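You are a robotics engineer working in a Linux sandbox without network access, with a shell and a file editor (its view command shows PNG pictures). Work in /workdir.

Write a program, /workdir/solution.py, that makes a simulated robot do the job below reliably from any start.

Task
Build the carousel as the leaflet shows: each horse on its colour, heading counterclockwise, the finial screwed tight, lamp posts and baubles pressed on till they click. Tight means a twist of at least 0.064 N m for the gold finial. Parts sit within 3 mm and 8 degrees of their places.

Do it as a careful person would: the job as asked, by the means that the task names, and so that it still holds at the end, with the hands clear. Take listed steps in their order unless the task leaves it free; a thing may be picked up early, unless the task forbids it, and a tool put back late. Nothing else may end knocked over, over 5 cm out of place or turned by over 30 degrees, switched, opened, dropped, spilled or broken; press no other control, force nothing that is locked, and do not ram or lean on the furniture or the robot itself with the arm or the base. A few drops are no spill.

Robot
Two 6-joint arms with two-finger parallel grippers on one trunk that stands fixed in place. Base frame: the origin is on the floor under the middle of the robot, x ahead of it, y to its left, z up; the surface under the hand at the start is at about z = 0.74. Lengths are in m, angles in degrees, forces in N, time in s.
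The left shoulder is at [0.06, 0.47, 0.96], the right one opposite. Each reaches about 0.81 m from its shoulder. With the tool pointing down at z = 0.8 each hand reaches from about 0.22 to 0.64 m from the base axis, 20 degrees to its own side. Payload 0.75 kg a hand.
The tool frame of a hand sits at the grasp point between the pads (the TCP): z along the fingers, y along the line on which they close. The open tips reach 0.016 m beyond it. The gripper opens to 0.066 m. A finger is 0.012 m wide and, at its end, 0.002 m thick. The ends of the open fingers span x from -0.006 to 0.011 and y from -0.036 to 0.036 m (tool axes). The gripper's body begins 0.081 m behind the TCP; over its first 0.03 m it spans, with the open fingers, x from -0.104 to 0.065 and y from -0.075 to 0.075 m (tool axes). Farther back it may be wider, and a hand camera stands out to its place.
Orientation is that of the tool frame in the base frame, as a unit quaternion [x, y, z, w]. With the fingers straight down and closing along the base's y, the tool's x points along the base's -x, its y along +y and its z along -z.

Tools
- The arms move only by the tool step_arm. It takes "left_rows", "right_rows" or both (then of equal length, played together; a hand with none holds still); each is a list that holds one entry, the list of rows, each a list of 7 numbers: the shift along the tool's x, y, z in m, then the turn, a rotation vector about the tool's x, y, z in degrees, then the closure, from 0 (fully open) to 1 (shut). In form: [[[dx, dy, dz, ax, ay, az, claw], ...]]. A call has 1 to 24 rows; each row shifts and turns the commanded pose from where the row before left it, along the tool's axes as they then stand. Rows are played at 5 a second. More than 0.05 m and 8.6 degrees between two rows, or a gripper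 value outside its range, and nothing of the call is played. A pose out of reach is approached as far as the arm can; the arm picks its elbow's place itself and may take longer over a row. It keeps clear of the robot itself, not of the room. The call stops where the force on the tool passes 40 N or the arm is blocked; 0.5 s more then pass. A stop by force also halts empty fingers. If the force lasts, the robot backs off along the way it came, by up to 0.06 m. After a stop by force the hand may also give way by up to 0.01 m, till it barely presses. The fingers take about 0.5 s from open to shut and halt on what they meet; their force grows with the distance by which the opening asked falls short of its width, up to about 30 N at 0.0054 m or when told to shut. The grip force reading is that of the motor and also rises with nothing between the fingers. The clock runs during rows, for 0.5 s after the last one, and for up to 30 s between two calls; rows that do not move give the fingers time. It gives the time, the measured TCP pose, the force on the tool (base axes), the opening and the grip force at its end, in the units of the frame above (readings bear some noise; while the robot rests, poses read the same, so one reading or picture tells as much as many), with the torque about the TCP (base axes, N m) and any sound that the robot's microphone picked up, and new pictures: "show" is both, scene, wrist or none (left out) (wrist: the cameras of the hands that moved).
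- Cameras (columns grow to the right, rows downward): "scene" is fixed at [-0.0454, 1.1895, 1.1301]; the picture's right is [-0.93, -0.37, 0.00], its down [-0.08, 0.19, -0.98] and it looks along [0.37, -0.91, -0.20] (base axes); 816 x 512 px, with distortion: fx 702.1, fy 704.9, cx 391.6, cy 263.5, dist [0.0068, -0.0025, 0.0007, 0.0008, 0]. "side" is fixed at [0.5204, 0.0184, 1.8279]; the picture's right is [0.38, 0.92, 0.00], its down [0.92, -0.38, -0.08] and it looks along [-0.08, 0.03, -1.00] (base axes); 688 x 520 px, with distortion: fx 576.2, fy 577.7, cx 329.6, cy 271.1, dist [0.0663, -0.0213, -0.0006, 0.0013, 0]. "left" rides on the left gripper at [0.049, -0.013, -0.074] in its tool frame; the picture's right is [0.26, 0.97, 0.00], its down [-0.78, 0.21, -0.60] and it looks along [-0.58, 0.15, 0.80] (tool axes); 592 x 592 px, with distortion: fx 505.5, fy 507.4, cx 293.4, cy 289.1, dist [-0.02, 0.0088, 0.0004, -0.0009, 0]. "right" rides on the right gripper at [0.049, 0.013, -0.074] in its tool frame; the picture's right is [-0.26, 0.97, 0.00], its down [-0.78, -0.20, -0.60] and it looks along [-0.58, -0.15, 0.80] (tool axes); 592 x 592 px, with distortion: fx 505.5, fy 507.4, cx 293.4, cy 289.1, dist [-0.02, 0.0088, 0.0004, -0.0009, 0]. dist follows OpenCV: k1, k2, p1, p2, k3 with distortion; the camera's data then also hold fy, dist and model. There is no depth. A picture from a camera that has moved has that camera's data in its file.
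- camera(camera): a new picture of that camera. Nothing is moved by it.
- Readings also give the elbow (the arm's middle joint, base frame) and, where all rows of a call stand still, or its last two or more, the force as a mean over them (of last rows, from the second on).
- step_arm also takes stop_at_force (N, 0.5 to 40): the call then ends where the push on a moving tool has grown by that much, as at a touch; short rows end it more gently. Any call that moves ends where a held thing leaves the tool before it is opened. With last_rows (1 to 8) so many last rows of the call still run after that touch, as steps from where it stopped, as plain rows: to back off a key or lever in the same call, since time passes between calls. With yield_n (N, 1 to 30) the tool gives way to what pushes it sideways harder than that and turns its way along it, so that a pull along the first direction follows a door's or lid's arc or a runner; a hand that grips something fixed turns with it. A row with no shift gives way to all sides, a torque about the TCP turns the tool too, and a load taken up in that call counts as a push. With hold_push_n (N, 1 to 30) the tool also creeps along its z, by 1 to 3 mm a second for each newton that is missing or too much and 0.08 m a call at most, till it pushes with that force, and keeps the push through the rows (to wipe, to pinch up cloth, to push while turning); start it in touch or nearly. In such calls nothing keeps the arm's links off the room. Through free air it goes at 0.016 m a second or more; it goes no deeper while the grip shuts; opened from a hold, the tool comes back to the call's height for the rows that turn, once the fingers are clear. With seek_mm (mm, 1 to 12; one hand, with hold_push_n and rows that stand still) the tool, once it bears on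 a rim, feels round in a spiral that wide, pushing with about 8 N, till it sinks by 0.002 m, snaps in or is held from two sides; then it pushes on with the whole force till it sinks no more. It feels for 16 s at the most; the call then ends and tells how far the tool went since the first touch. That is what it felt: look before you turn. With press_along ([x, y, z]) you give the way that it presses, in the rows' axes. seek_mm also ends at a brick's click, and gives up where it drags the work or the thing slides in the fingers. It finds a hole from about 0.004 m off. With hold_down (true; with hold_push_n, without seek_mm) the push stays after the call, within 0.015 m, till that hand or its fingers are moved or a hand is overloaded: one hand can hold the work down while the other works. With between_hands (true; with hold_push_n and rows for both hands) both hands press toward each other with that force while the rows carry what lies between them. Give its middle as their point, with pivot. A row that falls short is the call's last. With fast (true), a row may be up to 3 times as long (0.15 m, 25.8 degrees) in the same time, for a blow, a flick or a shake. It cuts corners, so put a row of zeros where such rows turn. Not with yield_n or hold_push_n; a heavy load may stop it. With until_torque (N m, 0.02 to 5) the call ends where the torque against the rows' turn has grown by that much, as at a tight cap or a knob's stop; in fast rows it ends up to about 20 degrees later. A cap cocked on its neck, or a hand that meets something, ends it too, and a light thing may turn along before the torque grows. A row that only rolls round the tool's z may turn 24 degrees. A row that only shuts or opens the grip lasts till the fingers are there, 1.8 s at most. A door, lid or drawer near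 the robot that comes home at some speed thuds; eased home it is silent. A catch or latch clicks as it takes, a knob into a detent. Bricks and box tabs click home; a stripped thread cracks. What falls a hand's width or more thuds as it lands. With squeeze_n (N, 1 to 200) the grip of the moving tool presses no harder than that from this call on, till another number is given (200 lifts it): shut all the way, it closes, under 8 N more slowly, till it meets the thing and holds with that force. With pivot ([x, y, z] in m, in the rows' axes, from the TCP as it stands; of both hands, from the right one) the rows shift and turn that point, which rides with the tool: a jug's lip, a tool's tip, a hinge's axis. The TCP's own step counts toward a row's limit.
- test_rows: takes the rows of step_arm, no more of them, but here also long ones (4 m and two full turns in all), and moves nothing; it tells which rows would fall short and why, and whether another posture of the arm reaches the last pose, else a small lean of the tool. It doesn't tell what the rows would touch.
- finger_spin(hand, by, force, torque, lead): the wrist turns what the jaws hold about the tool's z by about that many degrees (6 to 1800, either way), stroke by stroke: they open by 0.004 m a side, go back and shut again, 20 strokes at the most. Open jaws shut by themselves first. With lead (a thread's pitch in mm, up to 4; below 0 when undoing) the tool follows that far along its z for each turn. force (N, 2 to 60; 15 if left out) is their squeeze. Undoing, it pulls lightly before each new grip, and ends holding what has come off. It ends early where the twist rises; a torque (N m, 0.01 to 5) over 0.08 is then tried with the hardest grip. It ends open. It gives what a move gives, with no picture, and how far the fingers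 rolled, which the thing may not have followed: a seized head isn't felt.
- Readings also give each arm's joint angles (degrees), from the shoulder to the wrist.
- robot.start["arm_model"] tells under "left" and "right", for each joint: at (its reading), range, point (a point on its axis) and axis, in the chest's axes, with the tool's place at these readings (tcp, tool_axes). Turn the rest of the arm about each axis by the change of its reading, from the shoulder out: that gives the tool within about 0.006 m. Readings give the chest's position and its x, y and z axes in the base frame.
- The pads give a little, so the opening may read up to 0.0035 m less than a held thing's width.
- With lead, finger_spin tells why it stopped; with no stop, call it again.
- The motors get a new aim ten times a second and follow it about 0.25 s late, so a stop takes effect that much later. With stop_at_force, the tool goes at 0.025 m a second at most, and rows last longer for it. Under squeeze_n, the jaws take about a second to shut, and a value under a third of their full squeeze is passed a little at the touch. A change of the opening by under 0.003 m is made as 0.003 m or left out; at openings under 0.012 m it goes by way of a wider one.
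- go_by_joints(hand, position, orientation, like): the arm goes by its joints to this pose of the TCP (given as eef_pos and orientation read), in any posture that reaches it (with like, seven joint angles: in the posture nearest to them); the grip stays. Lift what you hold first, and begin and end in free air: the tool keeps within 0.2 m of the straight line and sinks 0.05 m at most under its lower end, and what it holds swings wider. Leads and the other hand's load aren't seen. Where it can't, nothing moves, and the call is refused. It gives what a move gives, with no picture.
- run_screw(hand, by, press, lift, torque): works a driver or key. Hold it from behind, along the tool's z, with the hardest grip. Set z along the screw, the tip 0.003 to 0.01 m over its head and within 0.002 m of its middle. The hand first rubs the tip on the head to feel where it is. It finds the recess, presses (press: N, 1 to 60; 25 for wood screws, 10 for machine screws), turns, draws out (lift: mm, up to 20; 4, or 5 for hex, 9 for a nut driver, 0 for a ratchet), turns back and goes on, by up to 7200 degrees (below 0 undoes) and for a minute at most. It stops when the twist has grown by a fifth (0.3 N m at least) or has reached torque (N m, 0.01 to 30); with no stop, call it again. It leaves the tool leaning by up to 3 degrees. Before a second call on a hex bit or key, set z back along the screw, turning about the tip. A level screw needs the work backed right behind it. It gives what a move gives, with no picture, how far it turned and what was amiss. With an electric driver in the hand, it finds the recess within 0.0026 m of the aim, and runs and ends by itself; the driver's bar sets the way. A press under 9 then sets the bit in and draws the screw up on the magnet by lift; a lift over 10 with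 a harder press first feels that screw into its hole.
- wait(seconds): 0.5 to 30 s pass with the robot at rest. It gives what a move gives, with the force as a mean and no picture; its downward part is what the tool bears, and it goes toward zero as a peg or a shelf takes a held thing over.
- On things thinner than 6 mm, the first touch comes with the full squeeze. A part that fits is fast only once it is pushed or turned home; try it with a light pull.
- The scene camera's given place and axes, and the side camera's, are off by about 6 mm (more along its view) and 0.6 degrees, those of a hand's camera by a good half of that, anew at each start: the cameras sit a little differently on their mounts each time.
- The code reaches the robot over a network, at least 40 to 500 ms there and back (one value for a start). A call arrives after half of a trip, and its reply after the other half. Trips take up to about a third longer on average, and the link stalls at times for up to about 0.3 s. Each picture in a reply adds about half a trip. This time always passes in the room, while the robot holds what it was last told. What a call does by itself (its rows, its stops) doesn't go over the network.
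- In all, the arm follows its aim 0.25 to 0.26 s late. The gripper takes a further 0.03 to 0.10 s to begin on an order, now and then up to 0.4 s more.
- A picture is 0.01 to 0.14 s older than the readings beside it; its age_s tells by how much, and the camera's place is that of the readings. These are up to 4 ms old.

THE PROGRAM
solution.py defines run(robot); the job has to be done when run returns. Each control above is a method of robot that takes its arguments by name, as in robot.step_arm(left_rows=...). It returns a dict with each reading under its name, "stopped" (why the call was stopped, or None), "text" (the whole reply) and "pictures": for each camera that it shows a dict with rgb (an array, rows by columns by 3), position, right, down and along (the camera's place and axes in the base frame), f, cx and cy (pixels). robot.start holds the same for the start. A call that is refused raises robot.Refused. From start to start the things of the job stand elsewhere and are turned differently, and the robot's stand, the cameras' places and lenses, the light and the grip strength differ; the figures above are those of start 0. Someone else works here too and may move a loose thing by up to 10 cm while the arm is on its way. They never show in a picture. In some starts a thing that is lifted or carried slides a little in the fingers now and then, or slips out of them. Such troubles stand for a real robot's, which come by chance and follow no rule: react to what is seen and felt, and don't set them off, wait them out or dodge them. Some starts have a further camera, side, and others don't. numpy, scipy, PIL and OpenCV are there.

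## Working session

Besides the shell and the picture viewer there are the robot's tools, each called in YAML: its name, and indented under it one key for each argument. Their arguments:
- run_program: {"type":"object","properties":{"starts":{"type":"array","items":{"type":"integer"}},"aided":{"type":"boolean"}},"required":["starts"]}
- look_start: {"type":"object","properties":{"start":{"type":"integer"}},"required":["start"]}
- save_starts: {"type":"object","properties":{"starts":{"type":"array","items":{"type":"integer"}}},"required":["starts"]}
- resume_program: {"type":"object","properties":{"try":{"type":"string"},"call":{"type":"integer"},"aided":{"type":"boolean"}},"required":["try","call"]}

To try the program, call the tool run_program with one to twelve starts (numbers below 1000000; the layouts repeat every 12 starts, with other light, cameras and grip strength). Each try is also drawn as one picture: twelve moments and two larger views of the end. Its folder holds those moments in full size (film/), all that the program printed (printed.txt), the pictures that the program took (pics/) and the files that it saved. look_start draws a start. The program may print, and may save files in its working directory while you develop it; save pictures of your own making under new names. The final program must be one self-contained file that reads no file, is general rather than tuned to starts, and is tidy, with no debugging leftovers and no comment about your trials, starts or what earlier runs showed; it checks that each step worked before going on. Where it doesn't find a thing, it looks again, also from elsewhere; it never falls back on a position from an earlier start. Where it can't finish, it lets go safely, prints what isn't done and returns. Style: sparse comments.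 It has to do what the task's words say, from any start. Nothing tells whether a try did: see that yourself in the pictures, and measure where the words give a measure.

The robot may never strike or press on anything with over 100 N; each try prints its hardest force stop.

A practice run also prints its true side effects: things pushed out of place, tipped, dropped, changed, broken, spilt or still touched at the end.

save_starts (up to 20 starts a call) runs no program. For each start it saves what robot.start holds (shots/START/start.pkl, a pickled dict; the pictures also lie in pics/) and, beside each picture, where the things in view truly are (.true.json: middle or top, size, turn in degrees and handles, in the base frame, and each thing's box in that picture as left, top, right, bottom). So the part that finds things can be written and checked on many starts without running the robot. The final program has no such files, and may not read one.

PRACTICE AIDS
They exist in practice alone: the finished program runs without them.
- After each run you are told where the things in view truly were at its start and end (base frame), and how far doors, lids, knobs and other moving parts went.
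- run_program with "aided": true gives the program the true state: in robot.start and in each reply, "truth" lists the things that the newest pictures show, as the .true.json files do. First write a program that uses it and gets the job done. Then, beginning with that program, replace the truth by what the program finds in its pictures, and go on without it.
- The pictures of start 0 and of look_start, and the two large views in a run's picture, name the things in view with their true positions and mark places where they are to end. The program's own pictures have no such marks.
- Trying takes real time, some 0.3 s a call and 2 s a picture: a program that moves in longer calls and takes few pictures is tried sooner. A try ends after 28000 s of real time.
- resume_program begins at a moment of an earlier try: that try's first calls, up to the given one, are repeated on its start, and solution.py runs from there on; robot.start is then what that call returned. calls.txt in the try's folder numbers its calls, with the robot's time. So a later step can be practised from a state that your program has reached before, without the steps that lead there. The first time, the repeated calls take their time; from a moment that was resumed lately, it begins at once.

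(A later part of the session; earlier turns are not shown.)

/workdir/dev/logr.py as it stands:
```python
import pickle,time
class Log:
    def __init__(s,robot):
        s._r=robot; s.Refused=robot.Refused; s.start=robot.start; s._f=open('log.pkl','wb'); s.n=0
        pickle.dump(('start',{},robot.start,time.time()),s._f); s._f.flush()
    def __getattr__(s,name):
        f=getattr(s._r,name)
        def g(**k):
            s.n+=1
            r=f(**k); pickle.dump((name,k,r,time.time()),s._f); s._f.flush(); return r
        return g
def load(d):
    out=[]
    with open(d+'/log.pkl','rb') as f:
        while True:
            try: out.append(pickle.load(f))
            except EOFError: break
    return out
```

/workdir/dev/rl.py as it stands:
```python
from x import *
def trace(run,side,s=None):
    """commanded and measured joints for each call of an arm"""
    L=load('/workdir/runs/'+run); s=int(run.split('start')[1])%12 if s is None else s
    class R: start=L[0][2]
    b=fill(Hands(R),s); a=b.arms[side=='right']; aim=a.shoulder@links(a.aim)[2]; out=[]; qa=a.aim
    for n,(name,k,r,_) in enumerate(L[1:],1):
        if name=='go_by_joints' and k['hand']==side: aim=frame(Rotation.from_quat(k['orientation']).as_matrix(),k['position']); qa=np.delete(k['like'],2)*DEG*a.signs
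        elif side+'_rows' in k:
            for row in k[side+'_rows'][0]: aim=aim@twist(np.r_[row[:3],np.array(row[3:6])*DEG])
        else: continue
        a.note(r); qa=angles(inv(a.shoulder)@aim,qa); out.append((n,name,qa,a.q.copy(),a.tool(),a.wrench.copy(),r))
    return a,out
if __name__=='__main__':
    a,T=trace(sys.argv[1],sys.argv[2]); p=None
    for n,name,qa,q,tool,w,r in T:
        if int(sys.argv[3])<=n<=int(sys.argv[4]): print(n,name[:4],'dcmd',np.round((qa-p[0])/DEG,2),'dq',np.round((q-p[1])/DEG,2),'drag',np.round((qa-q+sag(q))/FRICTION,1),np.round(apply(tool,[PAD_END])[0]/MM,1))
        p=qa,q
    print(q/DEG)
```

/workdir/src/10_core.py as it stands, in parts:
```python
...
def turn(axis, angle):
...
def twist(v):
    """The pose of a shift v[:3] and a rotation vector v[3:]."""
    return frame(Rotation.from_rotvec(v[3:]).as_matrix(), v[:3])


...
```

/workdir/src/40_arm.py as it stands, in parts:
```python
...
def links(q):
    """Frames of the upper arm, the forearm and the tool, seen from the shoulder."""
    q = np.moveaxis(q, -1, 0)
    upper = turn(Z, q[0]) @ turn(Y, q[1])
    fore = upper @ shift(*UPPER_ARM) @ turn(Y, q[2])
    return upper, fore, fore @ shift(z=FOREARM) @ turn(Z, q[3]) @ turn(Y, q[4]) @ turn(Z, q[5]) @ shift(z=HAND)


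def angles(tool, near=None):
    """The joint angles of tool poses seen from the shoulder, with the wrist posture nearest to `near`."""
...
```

```bash
cd /workdir; cut -c1-170 runs/015_start0/out.txt | grep -v "park\|line_up/look\|witness/look" | head -150
```

```text
  2 t4 fetch/grasp r op66.0 g0 F[-2. -3. -2.] tool [-233.9 -133.2  254.9]
  3 t6 fetch/grasp r op66.0 g0 F[ 5.  5. -4.] tool [ -75.5 -402.6   39.6]
  4 t7 grasp/look r op66.0 g0 F[ 5.  5. -6.] tool [ -75.5 -402.4   39.7]
    refine grasp/sighted lower column q0.64 [ -51.2 -431.5  -49. ] tilt [-0.2  0.9] change [0.  0.  0.9] [-0.9 -0.2 -0. ] [0]
    refine grasp/sighted lower column q0.64 [ -51.2 -431.5  -49. ] tilt [-0.2  0.9] change [-1.9 -0.5  1. ] [-0.9 -0.1 11.7] [0]
  5 t9 fetch/grasp r op45.0 g0 F[-3. -2.  3.] tool [ -56.8 -425.2   16.3]
  6 t11 poise/land r op45.0 g0 F[2. 3. 3.] tool [ -58.5 -425.4    4.3]
  7 t13 poise/land r op45.0 g0 F[2. 3. 4.] tool [ -55.3 -423.6    8.3]
  8 t16 grasp/land r op45.0 g0 F[1. 2. 2.] tool [ -56.  -424.4    1.5]
  9 t17 fetch/grasp r op32.7 g30 F[0. 2. 2.] tool [ -56.  -424.5    1.5]
 10 t18 fetch/grasp r op32.7 g30 F[ 4.  5. -4.] part [ -48.9 -430.9   -7.9] tilt [-0.4  0.8]
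 11 t19 feel_hold/look r op32.7 g30 F[ 7.  4. -5.] part [ -49.9 -432.3   -7.7] tilt [-0.3  0.9]
    refine grasp/feel_hold lower column q0.56 [ -49.3 -432.6   -8.2] tilt [-0.8  0.8] change [ 0.6 -0.3 -0.6] [ 0.  -0.5  0.1] [0]
FETCHED lower column az 44 lean 46 roll 0 camover
 12 t22 run/install r op32.7 g30 F[ 0.  0. -5.] part [   0.3 -337.5  131.3] tilt [11.  32.4]
 13 t24 run/install r op32.7 g30 F[-11. -14.   0.] part [-2.1  0.7 33.5] tilt [0.2 0.5]
 14 t25 enter/line_up r op32.7 g30 F[2. 3. 3.] part [-1.6  1.7  7.3] tilt [0.2 0.1]
 15 t28 enter/line_up l op66.0 g0 F[-12.   6.   1.] tool [40.5 63.4 57.5]
 17 t31 enter/line_up l op66.0 g0 F[10. -5.  2.] tool [  4.5  93.2 208.8]
 18 t33 enter/line_up l op66.0 g0 F[ 3. -1.  3.] tool [-84.7  73.3  72. ]
    refine line_up/measure_hold lower column q0.69 [-2.   0.7  6.3] tilt [1.2 1.2] change [-0.4 -0.9 -0.9] [-1.1  1.   3.2] [np.float64(0.8), np.float64(0.79)]
 20 t36 poise/land r op32.7 g30 F[2. 2. 2.] part [ 1.1 -0.4  4.9] tilt [0.1 0.2]
 21 t39 poise/land r op32.7 g30 F[3. 3. 3.] part [-3.7 -1.1  1.4] tilt [-0.2 -0.3]
 22 t41 poise/land r op32.7 g30 F[ 1. -1.  3.] part [-0.8  0.1  2.4] tilt [0.2 0.1]
 23 t43 poise/land r op32.7 g30 F[2. 2. 3.] part [ 1.7 -0.3  5.4] tilt [-0.1 -0.1]
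 24 t45 peck/land r op32.7 g30 F[-1. -3.  5.] part [ 1.8  1.2 -0.8] tilt [-0.  -0.4]
 25 t48 peck/land r op32.7 g30 F[-1. -2.  4.] part [ 1.9  1.2 -0.8] tilt [-0.4 -0.4]
 26 t50 peck/land r op32.7 g30 F[1. 1. 4.] part [ 1.5  0.9 -0.6] tilt [-0.3 -0.6]
 27 t52 peck/land r op32.7 g30 F[-2. -4.  5.] part [-0.2 -2.1  0. ] tilt [-0.1 -0.3]
 28 t54 peck/land r op32.7 g30 F[-2. -4.  5.] part [ 1.1 -1.3 -0. ] tilt [-0.5 -0.1]
 29 t57 peck/land r op32.7 g30 F[3. 3. 5.] part [ 0.7  2.1 -0.4] tilt [-0.1 -0.6]
 30 t58 enter/line_up r op32.7 g30 F[ 3.  4. -4.] part [-2.   0.5  0.4] tilt [0.3 0.4]
 31 t60 enter/line_up l op66.0 g0 F[-7.  5. -0.] tool [-88.4  67.7 112. ]
 32 t61 enter/line_up l op66.0 g0 F[-11.   6.   0.] tool [39.6 64.5 57.5]
 34 t65 enter/line_up l op66.0 g0 F[10. -6. -2.] tool [ 36.6 167.7 143. ]
 35 t67 enter/line_up l op66.0 g0 F[ 7. -6. -3.] tool [-84.2  73.1  75.3]
    refine line_up/measure_hold lower column q0.67 [-4.7 -0.9  0.2] tilt [2.7 2.6] change [-2.7 -1.4 -0.2] [-2.4  2.3 -3.6] [np.float64(0.8), np.float64(0.78)]
 37 t70 poise/land r op32.7 g30 F[2. 2. 2.] part [3.  3.2 2.9] tilt [ 0.1 -0.4]
 38 t73 poise/land r op32.7 g30 F[ 0. -2.  2.] part [-3.3 -1.4  0.9] tilt [-0.   0.1]
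 39 t75 poise/land r op32.7 g30 F[2. 2. 2.] part [ 1.5 -1.7  2.9] tilt [-0.1  0.2]
 40 t77 poise/land r op32.7 g30 F[2. 2. 3.] part [ 0.6 -0.8  2.8] tilt [ 0.3 -0.1]
 41 t80 peck/land r op32.7 g30 F[1. 0. 5.] part [ 0.4  0.5 -1.2] tilt [-0.  -0.1]
 42 t82 peck/land r op32.7 g30 F[3. 3. 3.] part [-0.2 -0.3 -1. ] tilt [-0.3  0.2]
 43 t84 peck/land r op32.7 g31 F[-1. -2.  4.] part [-0.2 -0.3 -1. ] tilt [-0.4 -0.1]
 44 t86 peck/land r op32.7 g30 F[-2. -3.  4.] part [ 0.4  0.6 -1.6] tilt [-0.1 -0.1]
 45 t89 peck/land r op32.7 g30 F[2. 2. 3.] part [ 0.2  0.3 -1.5] tilt [-0.4 -0. ]
 46 t91 peck/land r op32.7 g30 F[2. 1. 4.] part [-2.3  1.3  0.8] tilt [-0.2 -0.1]
 47 t93 seek/land r op32.7 g30 F[3. 0. 2.] part [-1.7 -0.5  1.2] tilt [ 0. -0.]
 48 t111 enter/seek r op32.7 g30 F[ 0. -1.  9.] part [-1.   1.  -0.7] tilt [-1.6 -1.8] {'the right tool went since the first touch': [-0.001, -0.0009, -0.0016]}
 49 t112 enter/line_up r op32.7 g30 F[-1. -2.  3.] part [-2.1 -0.2 -0.3] tilt [-1.2 -1. ]
 50 t114 enter/line_up l op66.0 g0 F[-12.   5.  -1.] tool [ 47.1  60.1 118.3]
 51 t115 enter/line_up l op66.0 g0 F[-11.   6.   1.] tool [39.6 64.3 57.7]
 53 t118 enter/line_up l op66.0 g0 F[ 2. -1. -4.] tool [ 46.4  60.9 117.4]
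 54 t120 enter/line_up l op66.0 g0 F[ 7. -5. -3.] tool [-83.7  73.4  75. ]
    refine line_up/measure_hold lower column q0.67 [-3.8 -2.1 -0. ] tilt [0.2 0.1] change [-1.7 -1.9  0.3] [-1.1  1.4  0.9] [np.float64(0.79), np.float64(0.77)]
 56 t124 poise/land r op32.7 g30 F[ -4. -11.   9.] part [-0.6 -3.1 -0. ] tilt [-1.2 -1. ]
 57 t126 poise/land r op32.7 g30 F[-5. -9.  7.] part [-5.1  0.5 -0.1] tilt [ 0.7 -0. ]
 58 t128 poise/land r op32.7 g30 F[ -7. -12.   7.] part [-3.4 -0.2 -0.2] tilt [0.4 0.4]
 59 t130 poise/land r op32.7 g30 F[-5. -9.  6.] part [ 0.5  0.7 -0.6] tilt [0.2 0.2]
 60 t133 peck/land r op32.7 g30 F[ -6. -10.   8.] part [ 1.2  1.7 -0.6] tilt [-0.2 -0.3]
 61 t135 peck/land r op32.7 g29 F[ -5. -10.   8.] part [ 1.1  1.3 -0.7] tilt [-0.4 -0.4]
 62 t137 peck/land r op32.7 g30 F[ -6. -10.   8.] part [-0.7 -0.9 -0.5] tilt [-0.2 -0.3]
 63 t140 peck/land r op32.7 g29 F[ -6. -11.   7.] part [ 0.4 -0.7 -0.8] tilt [-0.3 -0.2]
 64 t142 peck/land r op32.7 g30 F[ -5. -11.   7.] part [ 0.1  0.2 -1.1] tilt [-0.  -0.2]
 65 t144 peck/land r op32.7 g30 F[ -5. -11.   7.] part [ 0.  -0.5 -1.1] tilt [-0.1 -0.1]
 66 t146 seek/land r op32.7 g30 F[ -6. -11.   6.] part [-1.2 -1.6 -1.1] tilt [0.1 0.1]
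 67 t163 enter/seek r op32.7 g30 F[-1. -5. 12.] part [-0.1  0.9 -2.1] tilt [-1.3 -1.6] {'the right tool went since the first touch': [-0.0002, 0.0003, -0.0013]}
ENTERED [-0.1  0.9 -9. ]
 68 t165 install/bear r op32.7 g30 F[-2. -6. 15.] part [ 4.   4.6 -3.1] tilt [-2.4 -2.4]
 69 t166 let_go/slacken r op32.7 g30 F[3. 5. 4.] part [ 3.2  8.4 -2.1] tilt [-5.3 -6.2]
 70 t167 install/let_go r op38.7 g0 F[ 1.  2. -3.] part [ 2.7  8.8 -1.8] tilt [-5.3 -6.2]
 71 t169 install/let_go r op38.7 g0 F[ 7.  7. -7.] tool [ -5.7 -12.3  68.3]
    refine install/lib_refine lower column q0.04 [ 1.9  3.  -8.5] tilt [-1.9 -0.2] change [2.  2.1 0.5] [ 0.2 -1.9 -0.2] [np.float64(0.65)]
TRUE (array([21., 22., 17.]), 90, -48.0)
 74 t175 fetch/grasp r op65.7 g0 F[-2. -3.  2.] tool [ -7.2 -12.1  67.8]
 75 t178 fetch/grasp r op65.7 g0 F[ 1.  1. -4.] tool [  75.1 -387.9  266.1]
 76 t179 fetch/grasp r op65.7 g0 F[2. 2. 3.] tool [ -27.  -275.3   42.9]
 77 t180 grasp/look r op65.7 g0 F[1. 2. 3.] tool [ -27.3 -275.4   42.1]
    refine grasp/sighted upper column q0.66 [   5.6 -295.7  -43.7] tilt [-1.6  0.6] change [ 0.7 -0.   0.8] [-0.6 -1.7 -0.1] [0]
    refine grasp/sighted upper column q0.66 [   5.6 -295.7  -43.8] tilt [-1.6  0.6] change [ 0.  -0.4  1.2] [-0.6 -1.6  1.1] [0]
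 78 t182 fetch/grasp r op44.7 g0 F[-6. -6.  2.] tool [  -3.1 -292.    19.7]
 79 t184 poise/land r op44.7 g0 F[-5. -6.  4.] tool [  -0.6 -293.1   10.2]
 80 t186 poise/land r op44.7 g0 F[-6. -7.  3.] tool [  -4.6 -290.8   12.7]
 81 t188 grasp/land r op44.7 g0 F[-6. -6.  3.] tool [  -2.3 -291.4    6.3]
 82 t190 fetch/grasp r op32.4 g30 F[-3. -4.  3.] tool [  -1.9 -291.3    6.5]
 83 t192 fetch/grasp r op32.4 g30 F[ 7.  6. -5.] part [   6.  -295.1   -6.8] tilt [-1.9  0.7]
 84 t192 feel_hold/look r op32.4 g30 F[ 6.  7. -5.] part [   5.6 -295.2   -6.9] tilt [-1.9  0.5]
    refine grasp/feel_hold upper column q0.64 [   5.2 -295.3   -8.4] tilt [-0.8  0.5] change [-0.4 -0.1 -1.5] [0.  1.1 1.3] [0]
FETCHED upper column az 58 lean 48 roll 0 camover
 86 t196 run/install r op32.4 g30 F[ 9.  8. -3.] part [  47.8 -145.5   98.8] tilt [-50.1 -25.4]
 88 t198 run/install r op32.4 g30 F[11. 12.  0.] part [  47.1 -101.7  163. ] tilt [-55.4   4.9]
 89 t199 run/install r op32.4 g30 F[13. 14.  3.] part [ 18.1 -52.2 226.8] tilt [-37.5  12.6]
 90 t200 run/install r op32.4 g30 F[-0. -0.  2.] part [ 0.9  2.3 82.2] tilt [-0.4 -0.3]
 91 t202 enter/line_up r op32.4 g30 F[-2. -3.  2.] part [-1.4  0.9 47.2] tilt [-0.  -0.2]
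 92 t205 enter/line_up l op66.0 g0 F[-15.   8.  -1.] tool [ 55.   39.7 108.3]
 94 t208 enter/line_up l op66.0 g0 F[10. -4. -3.] tool [-27.5  71.6 113.6]
 95 t209 enter/line_up l op66.0 g0 F[-8.  3.  1.] tool [-28.9  48.6  69.4]
    refine line_up/measure_hold upper column q0.65 [-0.  -1.1 45.8] tilt [0.2 0.9] change [ 1.3 -2.  -1.4] [-1.1  0.2  0.7] [np.float64(0.07), np.float64(0.07)]
 97 t213 poise/land r op32.4 g30 F[1. 3. 2.] part [ 0.3 -0.5 44.2] tilt [0.  0.1]
 98 t215 poise/land r op32.4 g30 F[2. 3. 2.] part [-1.4  0.9 43.3] tilt [-0.1  0.2]
 99 t217 poise/land r op32.1 g30 F[0. 3. 2.] part [-1.  -0.6 42.8] tilt [-0.1 -0. ]
100 t220 poise/land r op32.1 g30 F[-1. -0.  2.] part [-0.   0.1 41.9] tilt [0.1 0.2]
101 t222 peck/land r op32.1 g30 F[1. 3. 2.] part [ 1.8 -1.3 38.2] tilt [ 0.1 -0.2]
ENTERED [ 1.8 -1.3 32. ]
102 t223 install/bear r op32.1 g30 F[-1. -2.  2.] part [ 1.7 -3.3 24.5] tilt [0.4 0.4]
103 t224 let_go/slacken r op32.1 g30 F[ 4.  3. -0.] part [ 1.6 -4.  24. ] tilt [0.5 0.6]
104 t226 install/let_go r op39.3 g0 F[-5. -6.  0.] part [ 0.7 -4.9 23. ] tilt [0.7 0.8]
105 t227 install/let_go r op39.3 g0 F[ 0.  0. -5.] tool [ -4.2  -9.7 112.5]
    refine install/lib_refine upper column q0.07 [ 3.5  0.2 32.1] tilt [-1.8 -0.4] change [1.6 1.5 0.1] [ 0.3 -1.8  1.1] [np.float64(0.08)]
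TRUE (array([  34., -161.,  -21.]), 90, -87.0)
109 t235 fetch/grasp l op66.0 g0 F[-8.  5.  1.] tool [-27.1  48.5  70. ]
110 t237 fetch/grasp l op66.0 g0 F[ 7. -4. -4.] tool [-127.2  212.4   58.5]
111 t238 grasp/look l op66.0 g0 F[ 6. -5. -2.] tool [-127.3  212.7   58.6]
    refine grasp/sighted canopy q0.81 [-132.5  214.1  -40.9] tilt [-6.9  0.1] change [-0.4  0.1  0.4] [-0.1 -0.1 -0. ] [0]
    refine grasp/sighted canopy q0.81 [-132.5  214.1  -40.9] tilt [-6.9  0.1] change [-1.3  2.1 -0.1] [-0.1 -0.1 -2.6] [0]
112 t239 fetch/grasp l op41.1 g0 F[ 2. -0.  3.] tool [-133.1  214.3   22.3]
113 t242 poise/land l op41.1 g0 F[ 1. -0.  2.] tool [-131.2  213.6   11.9]
114 t244 poise/land l op41.1 g0 F[ 2. -0.  4.] tool [-134.5  213.9   12.8]
115 t246 grasp/land l op41.1 g0 F[ 2. -1.  4.] tool [-135.5  214.9    7.1]
116 t248 fetch/grasp l op27.3 g30 F[-1.  0.  4.] tool [-135.6  215.     6.8]
117 t249 fetch/grasp l op27.3 g30 F[-0.  1. -5.] part [-133.2  216.5   10. ] tilt [-7.  -0.4]
118 t250 feel_hold/look l op27.3 g30 F[-1.  1. -5.] part [-133.2  216.9   10.1] tilt [-7.  -0.5]
    refine grasp/feel_hold canopy q0.69 [-132.2  216.6    9.7] tilt [-7.  -0.3] change [ 1.  -0.3 -0.4] [-0.6 -0.1  3.7] [0]
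FETCHED canopy az 2 lean 15 roll 0 camover
119 t253 run/install l op27.3 g30 F[-12.   8.  -6.] part [-31.5  86.7 192.4] tilt [ 7.9 17.1]
120 t255 run/install l op27.3 g31 F[ 13. -11.   2.] part [  2.2  -1.4 156.3] tilt [ 0.6 -0.6]
121 t256 enter/line_up l op27.3 g30 F[ 15. -13.   2.] part [  0.9   0.  143. ] tilt [ 0.  -0.1]
122 t258 enter/line_up r op39.3 g0 F[ -4. -10.  -1.] tool [-167.   -58.6  194.1]
124 t263 enter/line_up r op39.3 g0 F[ 7.  7. -1.] tool [ -85.1 -175.6  143.7]
125 t265 enter/line_up r op39.3 g0 F[-8. -5.  1.] tool [  28.4 -111.8  206. ]
    refine line_up/measure_hold canopy q0.65 [ -0.5  -0.  140.9] tilt [-0.  -0.2] change [-1.4 -0.  -2.1] [ 0.1 -0.1  0.1] [np.float64(0.08), np.float64(0.07)]
127 t268 poise/land l op27.3 g30 F[ 16. -14.   3.] part [  0.   -0.1 138.4] tilt [ 0.2 -0.1]
128 t271 peck/land l op27.3 g30 F[ 16. -14.   2.] part [  0.5   1.1 130.9] tilt [-0.1  0.1]
ENTERED [ 0.5  1.1 82. ]
129 t274 install/bear l op27.3 g30 F[ 2. -1.  2.] part [-1.   1.8 76.9] tilt [ 0.3 -0. ]
130 t275 let_go/slacken l op27.3 g30 F[-6.  6. -3.] part [-1.7  2.3 78. ] tilt [ 0.4 -0.2]
131 t277 install/let_go l op35.4 g0 F[ 3. -1.  0.] part [-0.8  1.1 78.2] tilt [0.2 0.1]
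132 t278 install/let_go l op35.4 g0 F[-12.  11.  -3.] tool [ -2.9   2.2 163.4]
    refine install/lib_refine canopy q0.00 [ 1.1  0.6 83.2] tilt [-2.  -0.4] change [ 0.5 -0.5  1.2] [ 0.4 -2.  -0.9] [np.float64(0.01)]
TRUE None
```

```bash
cd /workdir && for s in 4 6 7; do echo == $s; cut -c1-150 runs/015_start$s/out.txt | grep "peck\|click\|seek\|measure_hold\|TRUE\|FETCH\|ENTER\|CLICK\|bear\|lib_refine" | sed 's/op[0-9.]* g[0-9]* //' ; done
```

```text
== 4
FETCHED lamp post az 0 lean 54 roll 0 camover
    refine line_up/measure_hold lamp post q0.77 [ 46.5 -46.1   9.5] tilt [0.9 0.2] change [-0.2  0.8 -2.7] [-0.3  0.8  0. ] [np.float64(0.78), np.floa
 20 t35 peck/land r F[-4. -6.  3.] part [ 47.1 -46.6   3.6] tilt [-0.1 -0.3]
 21 t37 peck/land r F[-6. -6.  4.] part [ 46.  -46.9   3.1] tilt [ 0.  -0.1]
ENTERED [ 46.  -46.9   0. ]
 22 t38 install/click r F[-5. -6.  4.] part [ 46.1 -46.5   0.2] tilt [ 0.  -0.1]
 23 t39 install/click r F[-3. -4.  8.] part [ 46.2 -45.8  -0.1] tilt [-0.  -0.1]
 24 t40 install/click r F[ 0. -1. 11.] part [ 46.6 -45.7  -0.2] tilt [-0.4  0.2]
 25 t41 install/click r F[ 1.  1. 14.] part [ 46.7 -46.1  -1.5] tilt [-0.4  0.3] {'heard': 'snap'}
CLICK True
    refine install/lib_refine lamp post q0.82 [ 47.2 -46.2   0.7] tilt [0.1 0.8] change [1.2 0.7 0.7] [-0.8  0.1 -0. ] [np.float64(0.84)]
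TRUE (array([ 47., -47.,  23.]), 0, 169.0)
FETCHED lamp post az -79 lean 38 roll -2 camover
    refine line_up/measure_hold lamp post q0.62 [47.8 48.1 10.1] tilt [-0.6 -1.5] change [-0.6 -0.2 -3.4] [ 1.7 -0.4  0. ] [np.float64(0.88), np.float
 70 t120 peck/land l F[ 6. -4.  4.] part [48.1 46.4  3.7] tilt [0.  0.3]
 71 t122 peck/land l F[ 2. -1.  2.] part [46.5 47.1  3.1] tilt [0.  0.2]
ENTERED [46.5 47.1  0. ]
 72 t123 install/click l F[-4.  2.  3.] part [45.8 47.1  0.7] tilt [0.2 0.1]
 73 t124 install/click l F[1. 0. 9.] part [45.8 46.4 -0.3] tilt [0.6 0.4]
 74 t125 install/click l F[-5.  4. 13.] part [45.8 46.4 -0.4] tilt [0.6 0.4]
 75 t126 install/click l F[-7.  4. 16.] part [46.  46.1 -0.5] tilt [0.7 0.5]
 76 t128 install/click l F[-4.  2. 20.] part [46.1 45.7 -0.6] tilt [0.7 0.7]
 77 t129 install/click l F[-6.  5. 22.] part [46.1 46.2 -1.6] tilt [0.8 0.6] {'heard': 'snap'}
CLICK True
    refine install/lib_refine lamp post q0.62 [47.3 46.1  0.7] tilt [ 0.2 -0.9] change [ 0.7 -1.   0.7] [ 0.9  0.2 -0. ] [np.float64(0.88)]
TRUE (array([47., 47., 23.]), 0, 110.0)
FETCHED lamp post az 0 lean 39 roll 0 camover
    refine line_up/measure_hold lamp post q0.68 [-45.3  47.    7.7] tilt [-1.  -0.5] change [ 1.3 -0.5 -4.6] [ 0.6 -1.   0. ] [np.float64(0.8), np.flo
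123 t212 peck/land l F[ 2. -3.  2.] part [-47.3  46.8   0.9] tilt [0.1 0.1]
ENTERED [-47.3  46.8   0. ]
124 t212 install/click l F[ 4. -4.  3.] part [-47.   46.7   0.6] tilt [-0.2  0.1]
125 t214 install/click l F[-1.  4. 10.] part [-46.7  46.8   0.4] tilt [-0.4 -0.1]
126 t214 install/click l F[ 2. -5. 14.] part [-46.3  46.8   0.2] tilt [-0.5 -0.2]
127 t216 install/click l F[ 3. -4. 16.] part [-46.6  46.8  -0.7] tilt [-0.6 -0.3] {'heard': 'snap'}
CLICK True
    refine install/lib_refine lamp post q0.67 [-45.8  45.9   1.6] tilt [ 0.9 -1.1] change [ 1.5 -0.9  1.6] [1.1 0.9 0. ] [np.float64(0.83)]
TRUE (array([-47.,  47.,  23.]), 0, -170.0)
== 6
FETCHED purple horse az 52 lean 40 roll 0 camover
    refine line_up/measure_hold purple horse q0.65 [47.5  1.7  5.1] tilt [-0.  -0.6] change [ 0.1  1.4 -2.2] [ 0.8 -0.1  0.1] [np.float64(0.81), np.fl
 26 t50 peck/land r F[-11. -11.  -0.] part [47.5 -0.1 -3.1] tilt [ 0.2 -0.1]
ENTERED [ 47.5  -0.1 -10. ]
 27 t52 install/bear r F[7. 5. 7.] part [ 49.6   1.7 -10. ] tilt [-0.4 -0.4]
    refine install/lib_refine purple horse q0.71 [47.8  0.3 -9.8] tilt [ 0.2 -0. ] change [0.3 0.4 0.2] [0.  0.2 0.4] [np.float64(0.81)]
TRUE (array([48.,  5., 34.]), 0, 90.0)
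FETCHED white horse az -44 lean 25 roll 0 camunder
    refine line_up/measure_hold white horse q0.61 [ 1.4 46.6  6.3] tilt [-0.7  0.2] change [ 0.2 -0.8 -1.3] [-0.3 -0.6 -0. ] [np.float64(0.8), np.floa
 58 t114 peck/land l F[ 1. -1.  2.] part [-0.5 47.6 -2.7] tilt [0.2 0. ]
ENTERED [ -0.5  47.6 -10. ]
 59 t115 install/bear l F[-2.  1.  7.] part [  0.6  46.9 -10.5] tilt [-0.4  0.2]
    refine install/lib_refine white horse q0.44 [  0.4  47.1 -10.2] tilt [-0.2  1. ] change [ 0.9 -0.5 -0.2] [-1.  -0.2  0.1] [np.float64(0.76)]
TRUE (array([-4., 48., 34.]), 0, -180.0)
FETCHED teal horse az 0 lean 23 roll 0 camover
    refine line_up/measure_hold teal horse q0.58 [ -1.7 -48.4   8. ] tilt [ 1.1 -0.2] change [-1.6  0.1 -0.3] [-0.1  0.9 -0.8] [np.float64(0.77), np.f
 87 t168 peck/land r F[2. 0. 4.] part [ -0.5 -48.2  -2.2] tilt [-0.1 -0.3]
ENTERED [ -0.5 -48.2 -10. ]
 88 t169 install/bear r F[ -8. -12.   2.] part [ -0.3 -48.1 -10. ] tilt [-0.1  0. ]
    refine install/lib_refine teal horse q0.52 [  0.1 -48.7  -9.6] tilt [-1.4  0.7] change [ 0.7 -0.6  0.4] [-0.7 -1.4  0.4] [np.float64(0.6)]
TRUE (array([  4., -48.,  34.]), 0, 0.0)
FETCHED pink horse az 6 lean 24 roll 0 camover
    refine line_up/measure_hold pink horse q0.66 [-49.3   0.9   7. ] tilt [-0.  0.] change [-0.2 -0.1 -0.7] [-0.2 -0.2  0.5] [np.float64(0.84), np.flo
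115 t223 peck/land r F[3. 3. 5.] part [-46.8  -1.8  -0.9] tilt [-0.3 -0.1]
116 t225 peck/land r F[2. 2. 3.] part [-47.7  -0.4  -1.9] tilt [-0.1 -0.1]
ENTERED [-47.7  -0.4 -10. ]
117 t227 install/bear r F[ -6. -10.   3.] part [-48.   -0.9 -10.6] tilt [-0.   0.2]
    refine install/lib_refine pink horse q0.67 [-49.7   0.  -10.3] tilt [ 2.3 -0.5] change [-2.   0.5 -0.3] [0.5 2.3 0.5] [np.float64(0.84)]
TRUE (array([-48.,  -5.,  34.]), 0, -90.0)
== 7
FETCHED lamp post az 44 lean 78 roll 0 camunder
    refine line_up/measure_hold lamp post q0.68 [ 48.9 -46.   12.7] tilt [-2.7 -1.8] change [2.5 1.3 0.6] [ 1.8 -2.7 -0. ] [np.float64(0.9), np.float6
 27 t46 peck/land r F[-8. -9.  5.] part [ 47.3 -46.4   4.4] tilt [-0.3 -0.4]
 28 t48 peck/land r F[-6. -8.  4.] part [ 47.3 -47.2   3. ] tilt [-0.4 -0.2]
ENTERED [ 47.3 -47.2   0. ]
 29 t49 install/click r F[-8. -7.  4.] part [ 47.4 -47.    1.6] tilt [-0.3 -0.1]
 30 t50 install/click r F[-3. -5. 10.] part [ 48.  -46.4   0.6] tilt [-0.3 -0.3]
 31 t51 install/click r F[-5. -4. 15.] part [ 48.5 -45.9   0.4] tilt [-0.4 -0.7]
 32 t52 install/click r F[-2. -2. 14.] part [ 48.6 -46.2  -0.4] tilt [-0.6 -0.4] {'heard': 'snap'}
CLICK True
    refine install/lib_refine lamp post q0.69 [ 46.7 -47.    0.3] tilt [-0.8  0.1] change [-0.5  0.2  0.3] [-0.1 -0.8 -0. ] [np.float64(0.83)]
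TRUE (array([ 47., -47.,  23.]), 0, -141.0)
FETCHED lamp post az -5 lean 15 roll 1 camover
    refine line_up/measure_hold lamp post q0.67 [45.9 46.5 10. ] tilt [ 0. -0.] change [-0.6 -0.8 -3.2] [ 0.2 -0.1 -0. ] [np.float64(0.7), np.float64(
 81 t139 peck/land l F[ 2. -1.  3.] part [46.9 46.9  1.7] tilt [0.2 0.1]
ENTERED [46.9 46.9  0. ]
 82 t140 install/click l F[-4.  3.  3.] part [46.6 47.2  0.1] tilt [0.  0.1]
 83 t141 install/click l F[ 6. -2. 13.] part [48.  47.  -0.2] tilt [-0.5  0.1]
 84 t142 install/click l F[-6.  4. 14.] part [48.2 47.2 -0.3] tilt [-0.5 -0. ]
 85 t143 install/click l F[-5.  4. 18.] part [48.1 47.1 -0.3] tilt [-0.5 -0.2]
 86 t144 install/click l F[-0. -0. 22.] part [48.1 47.  -0.3] tilt [-0.5 -0.2]
 87 t145 install/click l F[-6.  5. 23.] part [48.1 47.3 -1.4] tilt [-0.4 -0.4] {'heard': 'snap'}
CLICK True
    refine install/lib_refine lamp post q0.67 [47.1 47.1 -0.1] tilt [-0.1 -0.2] change [ 0.2  0.3 -0.1] [ 0.2 -0.1 -0. ] [np.float64(0.9)]
TRUE (array([47., 47., 23.]), 0, -165.0)
FETCHED lamp post az 38 lean 62 roll -1 camover
    refine line_up/measure_hold lamp post q0.76 [-47.   47.7  12. ] tilt [0.1 0.8] change [ 0.8 -0.6 -2.1] [-1. -0.  0.] [np.float64(0.85), np.float64
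117 t197 peck/land r F[-3. -9.  6.] part [-45.6  47.2   3.5] tilt [-0.2 -0. ]
ENTERED [-45.6  47.2   0. ]
118 t198 install/click r F[-4. -9.  7.] part [-45.   48.    3.5] tilt [-0.3 -0.1]
119 t199 install/click r F[ -6. -10.  12.] part [-45.   48.   -0.7] tilt [-0.1  0. ] {'heard': 'snap'}
CLICK True
    refine install/lib_refine lamp post q0.74 [-47.7  48.2   0.8] tilt [-0.6  1. ] change [-2.1  0.9  0.8] [-1.  -0.6 -0. ] [np.float64(0.84)]
TRUE (array([-46.,  48.,  23.]), 0, -158.0)
```

```bash
cd /workdir && python3 - <<'EOF'
import sys; sys.path.insert(0,'/workdir/dev')
from rl import *
for run,side,rs in (('015_start0','right',[(20,29),(37,46),(56,66),(97,101)]),('015_start4','right',[(17,21)]),('015_start6','right',[(111,116)])):
  a,T=trace(run,side)
  for lo,hi in rs:
    print()
    for n,name,qa,q,tool,w,r in T:
        if lo<=n<=hi:
            d=gap(a.tool(qa+sag(qa)),tool)
            print(n,'q-qa-sag',np.round((q-qa-sag(q))/DEG,2),'cart',np.round(d[:3]/MM,1),np.round(d[3:]/DEG,2),'F',np.round(w[:3]))
            last=q
    print(np.round(last/DEG))
EOF
```

```text
20 q-qa-sag [-0.36 -0.75 -1.12  0.75  0.94 -0.99] cart [ 5.5  0.1 15.3] [ 0.62 -0.57 -0.22] F [2. 2. 2.]
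21 q-qa-sag [-0.19 -1.76  1.41 -0.46 -0.77  0.4 ] cart [ 1.8 -1.2 13.6] [ 0.89 -0.73 -0.05] F [3. 3. 3.]
22 q-qa-sag [-0.23 -1.35  0.42  0.31  0.01 -0.45] cart [ 2.6 -0.5 13.8] [ 0.68 -0.53 -0.01] F [ 1. -1.  3.]
23 q-qa-sag [-0.36 -1.41  0.09  0.39  0.22 -0.57] cart [ 4.5 -0.9 16.5] [ 0.8  -0.66 -0.16] F [2. 2. 3.]
24 q-qa-sag [-0.43 -1.28 -0.29  0.86  0.11 -0.85] cart [ 5.4  0.2 17.7] [ 1.19 -0.64 -0.15] F [-1. -3.  5.]
25 q-qa-sag [-0.42 -1.14 -0.45  0.56 -0.06 -0.93] cart [ 6.   0.8 17.6] [ 1.13 -1.    0.06] F [-1. -2.  4.]
26 q-qa-sag [-0.51 -1.18 -0.38  0.95 -0.26 -1.16] cart [ 6.4  0.7 17.8] [ 1.36 -0.89  0.07] F [1. 1. 4.]
27 q-qa-sag [-0.56 -1.81  0.59  0.92 -0.26 -1.24] cart [ 5.4 -1.6 18.4] [ 1.03 -0.75  0.08] F [-2. -4.  5.]
28 q-qa-sag [-0.46 -1.6   0.26 -0.21 -0.04 -0.24] cart [ 6.3 -1.5 18.4] [ 0.88 -1.09 -0.22] F [-2. -4.  5.]
29 q-qa-sag [-0.51 -1.03 -0.78  1.14  0.09 -1.2 ] cart [ 6.7  0.9 18. ] [ 1.35 -0.75 -0.08] F [3. 3. 5.]
[  53.   59.   47.  -17.   24. -156.]

37 q-qa-sag [-0.39 -0.34 -1.67  1.34  0.64 -1.26] cart [ 6.7  2.1 14.9] [ 1.14 -0.59 -0.25] F [2. 2. 2.]
38 q-qa-sag [-0.21 -0.93 -0.03  0.03 -0.27  0.09] cart [ 3.4  0.8 12.6] [ 1.06 -0.64 -0.19] F [ 0. -2.  2.]
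39 q-qa-sag [-0.47 -0.78 -0.54  0.98  0.09 -1.21] cart [ 6.  -0.3 13.3] [ 0.87 -0.69 -0.08] F [2. 2. 2.]
40 q-qa-sag [-0.57 -0.78 -0.54  1.87  0.04 -1.84] cart [ 6.1 -0.4 13.2] [ 1.07 -0.4  -0.08] F [2. 2. 3.]
41 q-qa-sag [-0.38 -0.85 -0.79  0.61  0.37 -0.44] cart [ 6.1  0.6 15.5] [ 1.11 -0.61 -0.43] F [1. 0. 5.]
42 q-qa-sag [-0.23 -0.98 -0.57 -0.66  0.46  0.6 ] cart [ 5.5  0.3 15.8] [ 0.83 -0.89 -0.52] F [3. 3. 3.]
43 q-qa-sag [-0.34 -1.18 -0.03 -0.47 -0.16  0.42] cart [ 5.5 -0.3 15.7] [ 1.08 -0.92 -0.38] F [-1. -2.  4.]
44 q-qa-sag [-0.44 -0.83 -0.78  0.9   0.32 -0.85] cart [ 6.4  0.3 15.2] [ 1.06 -0.62 -0.33] F [-2. -3.  4.]
45 q-qa-sag [-0.49 -0.96 -0.4   0.88 -0.17 -1.25] cart [ 6.4  0.1 15.3] [ 1.04 -0.94  0.03] F [2. 2. 3.]
46 q-qa-sag [-0.22 -1.27 -0.29  0.23  0.21 -0.24] cart [ 4.3  1.1 17.6] [ 1.08 -0.8  -0.23] F [2. 1. 4.]
[  52.   57.   53.  -17.   17. -159.]

56 q-qa-sag [-0.43 -1.77  3.95 -7.35 -3.81  7.33] cart [ 2.  -5.8  4.5] [ 1.61 -1.45 -0.17] F [ -4. -11.   9.]
57 q-qa-sag [-0.42 -2.06  4.86 -4.4  -4.42  4.49] cart [ 1.1 -7.   2. ] [ 1.46 -1.22 -0.24] F [-5. -9.  7.]
58 q-qa-sag [-0.31 -2.01  4.95 -4.22 -4.17  4.21] cart [-0.7 -6.7 -0. ] [ 1.11 -1.02 -0.  ] F [ -7. -12.   7.]
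59 q-qa-sag [-0.45 -1.32  3.94 -3.44 -3.95  3.36] cart [ 1.4 -5.8 -2. ] [ 1.13 -0.99  0.05] F [-5. -9.  6.]
60 q-qa-sag [-0.38 -1.63  3.81 -4.15 -3.86  4.19] cart [ 1.6 -4.6  3. ] [ 1.51 -1.21 -0.03] F [ -6. -10.   8.]
61 q-qa-sag [-0.34 -1.58  3.86 -5.03 -4.07  5.04] cart [ 1.6 -4.3  2.9] [ 1.61 -1.41 -0.04] F [ -5. -10.   8.]
62 q-qa-sag [-0.38 -2.08  4.73 -4.87 -4.29  4.93] cart [ 0.3 -6.   3. ] [ 1.53 -1.2   0.04] F [ -6. -10.   8.]
63 q-qa-sag [-0.3  -1.91  4.48 -6.21 -4.03  6.38] cart [ 1.  -6.   2.7] [ 1.47 -1.35 -0.37] F [ -6. -11.   7.]
64 q-qa-sag [-0.43 -1.78  4.13 -3.94 -3.92  4.04] cart [ 1.2 -5.5  2.5] [ 1.46 -1.05 -0.  ] F [ -5. -11.   7.]
65 q-qa-sag [-0.37 -1.77  4.11 -4.84 -3.74  4.93] cart [ 1.3 -5.8  2.4] [ 1.34 -1.14 -0.2 ] F [ -5. -11.   7.]
66 q-qa-sag [-0.46 -2.01  5.25 -4.15 -4.52  4.03] cart [-0.4 -7.6 -1.4] [ 1.12 -0.98  0.2 ] F [ -6. -11.   6.]
[  52.   57.   55.  -22.   15. -153.]

97 q-qa-sag [ 0.34 -1.1   0.29  0.01 -0.15 -0.13] cart [-2.7  3.3 12. ] [ 0.68 -0.7   0.38] F [0. 3. 2.]
98 q-qa-sag [ 0.37 -0.57 -0.62 -0.51  0.47  0.45] cart [-2.   4.  10.6] [ 0.43 -0.55  0.3 ] F [-1. -0.  2.]
99 q-qa-sag [ 0.05 -0.87 -0.24  0.55  0.24 -0.6 ] cart [-0.2  2.4 12.5] [ 0.79 -0.56  0.37] F [1. 3. 2.]
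100 q-qa-sag [-0.23 -0.71 -0.39 -0.2   0.01  0.02] cart [ 4.2 -0.  11.8] [ 0.71 -0.86 -0.19] F [-1. -2.  2.]
101 q-qa-sag [ 0.   -0.02  0.05 -0.28  0.12  0.28] cart [-0.  -0.5 -0.5] [-0.16  0.07 -0.08] F [ 4.  3. -0.]
[ 48.  56.  49.  18.  26. 159.]

19 q-qa-sag [-0.23 -0.93  0.64 -0.34 -0.23  0.19] cart [ 1.6 -1.8  6.9] [ 0.34 -0.39  0.02] F [-6. -8.  3.]
20 q-qa-sag [-0.23 -1.11  0.69 -0.36 -0.23  0.4 ] cart [ 1.7 -1.5  8.7] [ 0.62 -0.48 -0.09] F [-4. -6.  3.]
21 q-qa-sag [-0.14 -1.13  0.77 -0.25 -0.15  0.25] cart [ 0.8 -1.3  8.2] [ 0.46 -0.38 -0.03] F [-6. -6.  4.]
[ 52.  52.  68. -67.  42. -78.]

111 q-qa-sag [-0.34 -0.82 -0.41  0.28 -0.14 -0.55] cart [ 3.9  0.8 11.3] [ 1.06 -0.59  0.18] F [3. 2. 2.]
112 q-qa-sag [-0.27 -0.54 -1.09  0.3   0.52 -0.59] cart [ 3.5  1.1 11.7] [ 0.85 -0.46  0.06] F [2. 2. 3.]
113 q-qa-sag [-0.18 -0.85 -0.45 -0.06 -0.03 -0.24] cart [ 3.4  1.2 12.1] [ 0.95 -0.83  0.07] F [2. 1. 3.]
114 q-qa-sag [-0.37 -1.42  0.2  -0.09 -0.27 -0.22] cart [ 4.4 -0.8 14.5] [ 1.07 -0.93 -0.06] F [3. 3. 5.]
115 q-qa-sag [-0.34 -1.17 -0.12  0.04 -0.12 -0.27] cart [ 4.2 -0.1 13.5] [ 1.07 -0.79 -0.06] F [2. 2. 3.]
116 q-qa-sag [-0.05 -1.07 -0.8  -0.08  0.16 -0.26] cart [ 3.3  3.2 16.4] [ 1.24 -1.09  0.16] F [ -6. -10.   3.]
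[  55.   51.   49.  -21.   65. -125.]
```

```bash
cd /workdir && python3 - <<'EOF'
import sys; sys.path.insert(0,'/workdir/dev')
from rl import *
a,T=trace('015_start0','right')
L=load('/workdir/runs/015_start0')
prev=None
for n,name,qa,q,tool,w,r in T:
    if 20<=n<=27:
        rows=np.array(L[n][1]['right_rows'][0]); aim=links(prev)[2]; path=[]; qq=prev
        for row in rows: aim=aim@twist(np.r_[row[:3],row[3:6]*DEG]); qq=angles(aim,qq); path.append(qq)
        print(n,'cmd',np.round(qa/DEG,2),'q',np.round(q/DEG,2),'raw',r['right_joint angles'])
        if n==21: print(np.round((np.array(path)-qa)/DEG,2))
    prev=qa
print(sag(q)/DEG)
EOF
```

```text
20 cmd [  53.04   58.07   47.35  -17.29   25.   -156.24] q [  52.68   58.88   46.86  -16.51   26.07 -157.23] raw [52.7, 59.0, 0.0, 46.8, -16.4, 26.0, -157.4]
21 cmd [  53.15   57.97   48.06  -17.89   24.24 -155.54] q [  52.95   57.75   50.09  -18.32   23.6  -155.15] raw [52.9, 57.9, 0.0, 50.0, -18.3, 23.4, -155.2]
[[-0.72 -1.5  -2.25  1.5   1.88 -1.99]
 [-0.91 -1.8  -2.67  3.23  2.58 -3.8 ]
 [-1.25 -2.93 -2.53  7.2   3.16 -7.85]
 [-1.25 -2.93 -2.53  7.2   3.16 -7.85]
 [-0.55 -0.92 -1.26  5.17  2.1  -5.44]
 [-0.37 -0.61 -0.84  3.45  1.4  -3.63]
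 [ 0.    0.    0.   -0.   -0.    0.  ]
 [ 0.    0.    0.   -0.   -0.    0.  ]]
22 cmd [  53.03   58.65   46.37  -17.09   25.38 -156.47] q [  52.81   58.85   47.42  -16.75   25.52 -156.92] raw [52.8, 59.1, 0.0, 47.0, -16.5, 25.7, -157.2]
23 cmd [  53.02   58.61   46.44  -17.27   25.27 -156.28] q [  52.66   58.75   47.17  -16.85   25.62 -156.85] raw [52.7, 58.9, 0.0, 46.9, -16.7, 25.8, -157.0]
24 cmd [  53.07   59.22   46.7   -17.84   24.5  -155.62] q [  52.64   59.49   47.04  -16.95   24.74 -156.48] raw [52.7, 59.6, 0.0, 46.9, -17.2, 24.7, -156.3]
25 cmd [  53.1    58.97   47.2   -18.07   24.27 -155.36] q [  52.68   59.38   47.39  -17.48   24.35 -156.3 ] raw [52.7, 59.5, 0.0, 47.2, -17.3, 24.4, -156.4]
26 cmd [  53.13   58.71   47.72  -18.3    24.04 -155.09] q [  52.62   59.09   47.97  -17.32   23.91 -156.25] raw [52.6, 59.2, 0.0, 47.9, -17.1, 23.9, -156.6]
27 cmd [  53.16   58.52   48.1   -18.48   23.87 -154.88] q [  52.6    58.27   49.32  -17.53   23.74 -156.13] raw [52.6, 58.4, 0.0, 49.1, -17.4, 23.8, -156.2]
[ 0.    1.27  0.65 -0.21  0.02 -0.12]
```

```bash
cd /workdir && sed -i 's/r=f(\*\*k); pickle.dump((name,k,r,time.time()),s._f); s._f.flush(); return r/try: r=f(**k)\n            except s.Refused: pickle.dump(("refused",k,None,time.time()),s._f); raise\n            pickle.dump((name,k,r,time.time()),s._f); s._f.flush(); return r/' dev/logr.py && python3 - <<'EOF'
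import sys; sys.path.insert(0,'/workdir/dev')
from rl import *
for s in (0,4,6,7):
  L=load(f'/workdir/runs/015_start{s}')
  for side in ('left','right'):
    a,T=trace(f'015_start{s}',side); grp=[]
    for n,name,qa,q,tool,w,r in T+[(0,'x',0,0,0,0,0)]:
        rows=L[n][1].get(side+'_rows',[[]])[0] if n else []
        if len(rows)==8 and not any(rows[3][:6]>np.array(1e-9)):
            grp.append((n,q,gap(a.tool(qa+sag(qa)),tool),w,np.array(rows)))
        elif grp:
            q=grp[0][1]; R=turn(Z,q[0]*a.signs[0]**2)[:3,:3]
            print(s,side[0],grp[0][0],'q3 %d q4 %d q5 %d'%tuple(q[2:5]/DEG),' | '.join('%4.1f %4.1f %4.1f'%tuple((g[2][:3]-grp[0][2][:3])@R/MM) for g in grp[1:4])); grp=[]
EOF
```

```text
0 l 111 q3 110 q4 -1 q5 52 -0.6 -0.3  0.0 | -2.3  0.1 -0.6
0 l 125 q3 34 q4 11 q5 87 -0.5  1.2 -1.6
0 r 6 q3 109 q4 -59 q5 53  1.7  0.4  2.0 |  1.9  0.5  1.4
0 r 20 q3 46 q4 -16 q5 26 -3.3  2.1 -1.7 | -2.3  2.0 -1.5 | -1.5  0.2  1.2
0 r 37 q3 50 q4 -13 q5 18 -3.0  1.8 -2.3 | -2.3 -0.9 -1.6 | -2.3 -1.1 -1.7
0 r 56 q3 57 q4 -30 q5 11 -1.5  0.0 -2.5 | -2.3  1.6 -4.5 | -0.4  0.5 -6.5
0 r 79 q3 86 q4 -59 q5 53 -1.2  2.0  1.2 | -0.7  1.3  0.6
0 r 95 q3 47 q4 17 q5 27 -0.2  1.7 -0.7 | -1.3  1.5 -1.7 | -0.4  1.5 -3.1
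4 l 53 q3 81 q4 54 q5 72  0.2  0.9 -0.5
4 l 66 q3 53 q4 -34 q5 49  0.1  0.4  1.9 |  0.5  0.3 -0.1 | -0.0 -0.1  0.1
4 l 104 q3 118 q4 -98 q5 37  0.1 -0.3  0.2 |  0.0  0.8  0.6
4 l 119 q3 76 q4 49 q5 47  0.8 -0.3 -0.3 | -0.0 -0.3 -1.4 | -0.2 -0.9 -1.1
4 r 6 q3 46 q4 33 q5 43 -0.1 -0.5 -0.4
4 r 19 q3 67 q4 -67 q5 41  0.3  0.1  1.8 | -0.2  0.9  1.3
4 r 36 q3 58 q4 17 q5 62  0.3  0.4  0.2
4 r 43 q3 61 q4 -1 q5 45  1.5  1.2  3.0
4 r 87 q3 66 q4 -11 q5 32 -0.3 -0.7 -0.3
4 r 94 q3 67 q4 31 q5 32  2.3 -0.5  2.3
6 l 37 q3 56 q4 20 q5 54 -0.5  0.5 -0.5 | -0.6 -0.2 -3.4
6 l 53 q3 58 q4 0 q5 51 -0.3 -0.3  1.5 | -0.6  0.9  1.5 |  0.2 -0.5  2.1
6 r 6 q3 53 q4 -26 q5 102 -1.3  1.5 -1.0 | -1.6  1.0 -2.4
6 r 21 q3 52 q4 11 q5 37 -0.5  0.1  0.8 | -1.5  0.2  0.5 | -0.7 -0.8  1.8
6 r 69 q3 84 q4 -29 q5 51  0.0 -0.7 -0.5
6 r 82 q3 47 q4 -20 q5 66  1.2 -1.1  2.1 |  2.5 -1.5  3.0 |  2.8 -0.8  0.4
6 r 97 q3 119 q4 -35 q5 46  1.7 -0.2 -0.9 |  1.5  0.1 -0.5
6 r 110 q3 47 q4 -20 q5 66 -0.1 -0.0 -1.9 | -0.0  0.5 -1.5 | -0.1  0.6 -1.1
7 l 61 q3 90 q4 20 q5 52  1.5  0.0  0.8
7 l 74 q3 56 q4 9 q5 62  0.0 -0.3 -1.0 | -0.1  0.8 -1.5 |  0.1  0.4 -0.5
7 r 7 q3 55 q4 -2 q5 52 -0.2  0.3 -0.7
7 r 23 q3 70 q4 3 q5 -23  0.2  0.2 -0.2 |  0.5  0.3  2.4 |  0.4  0.0  1.0
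7 r 42 q3 54 q4 -27 q5 50 -0.6 -0.3  0.6
7 r 50 q3 78 q4 -82 q5 42  0.8 -0.2  2.3
7 r 95 q3 50 q4 14 q5 41  1.1  0.2  3.0
7 r 109 q3 56 q4 -77 q5 19 -0.0  1.1 -0.8 |  0.6  0.5 -0.8 |  0.8  1.2 -0.0
```

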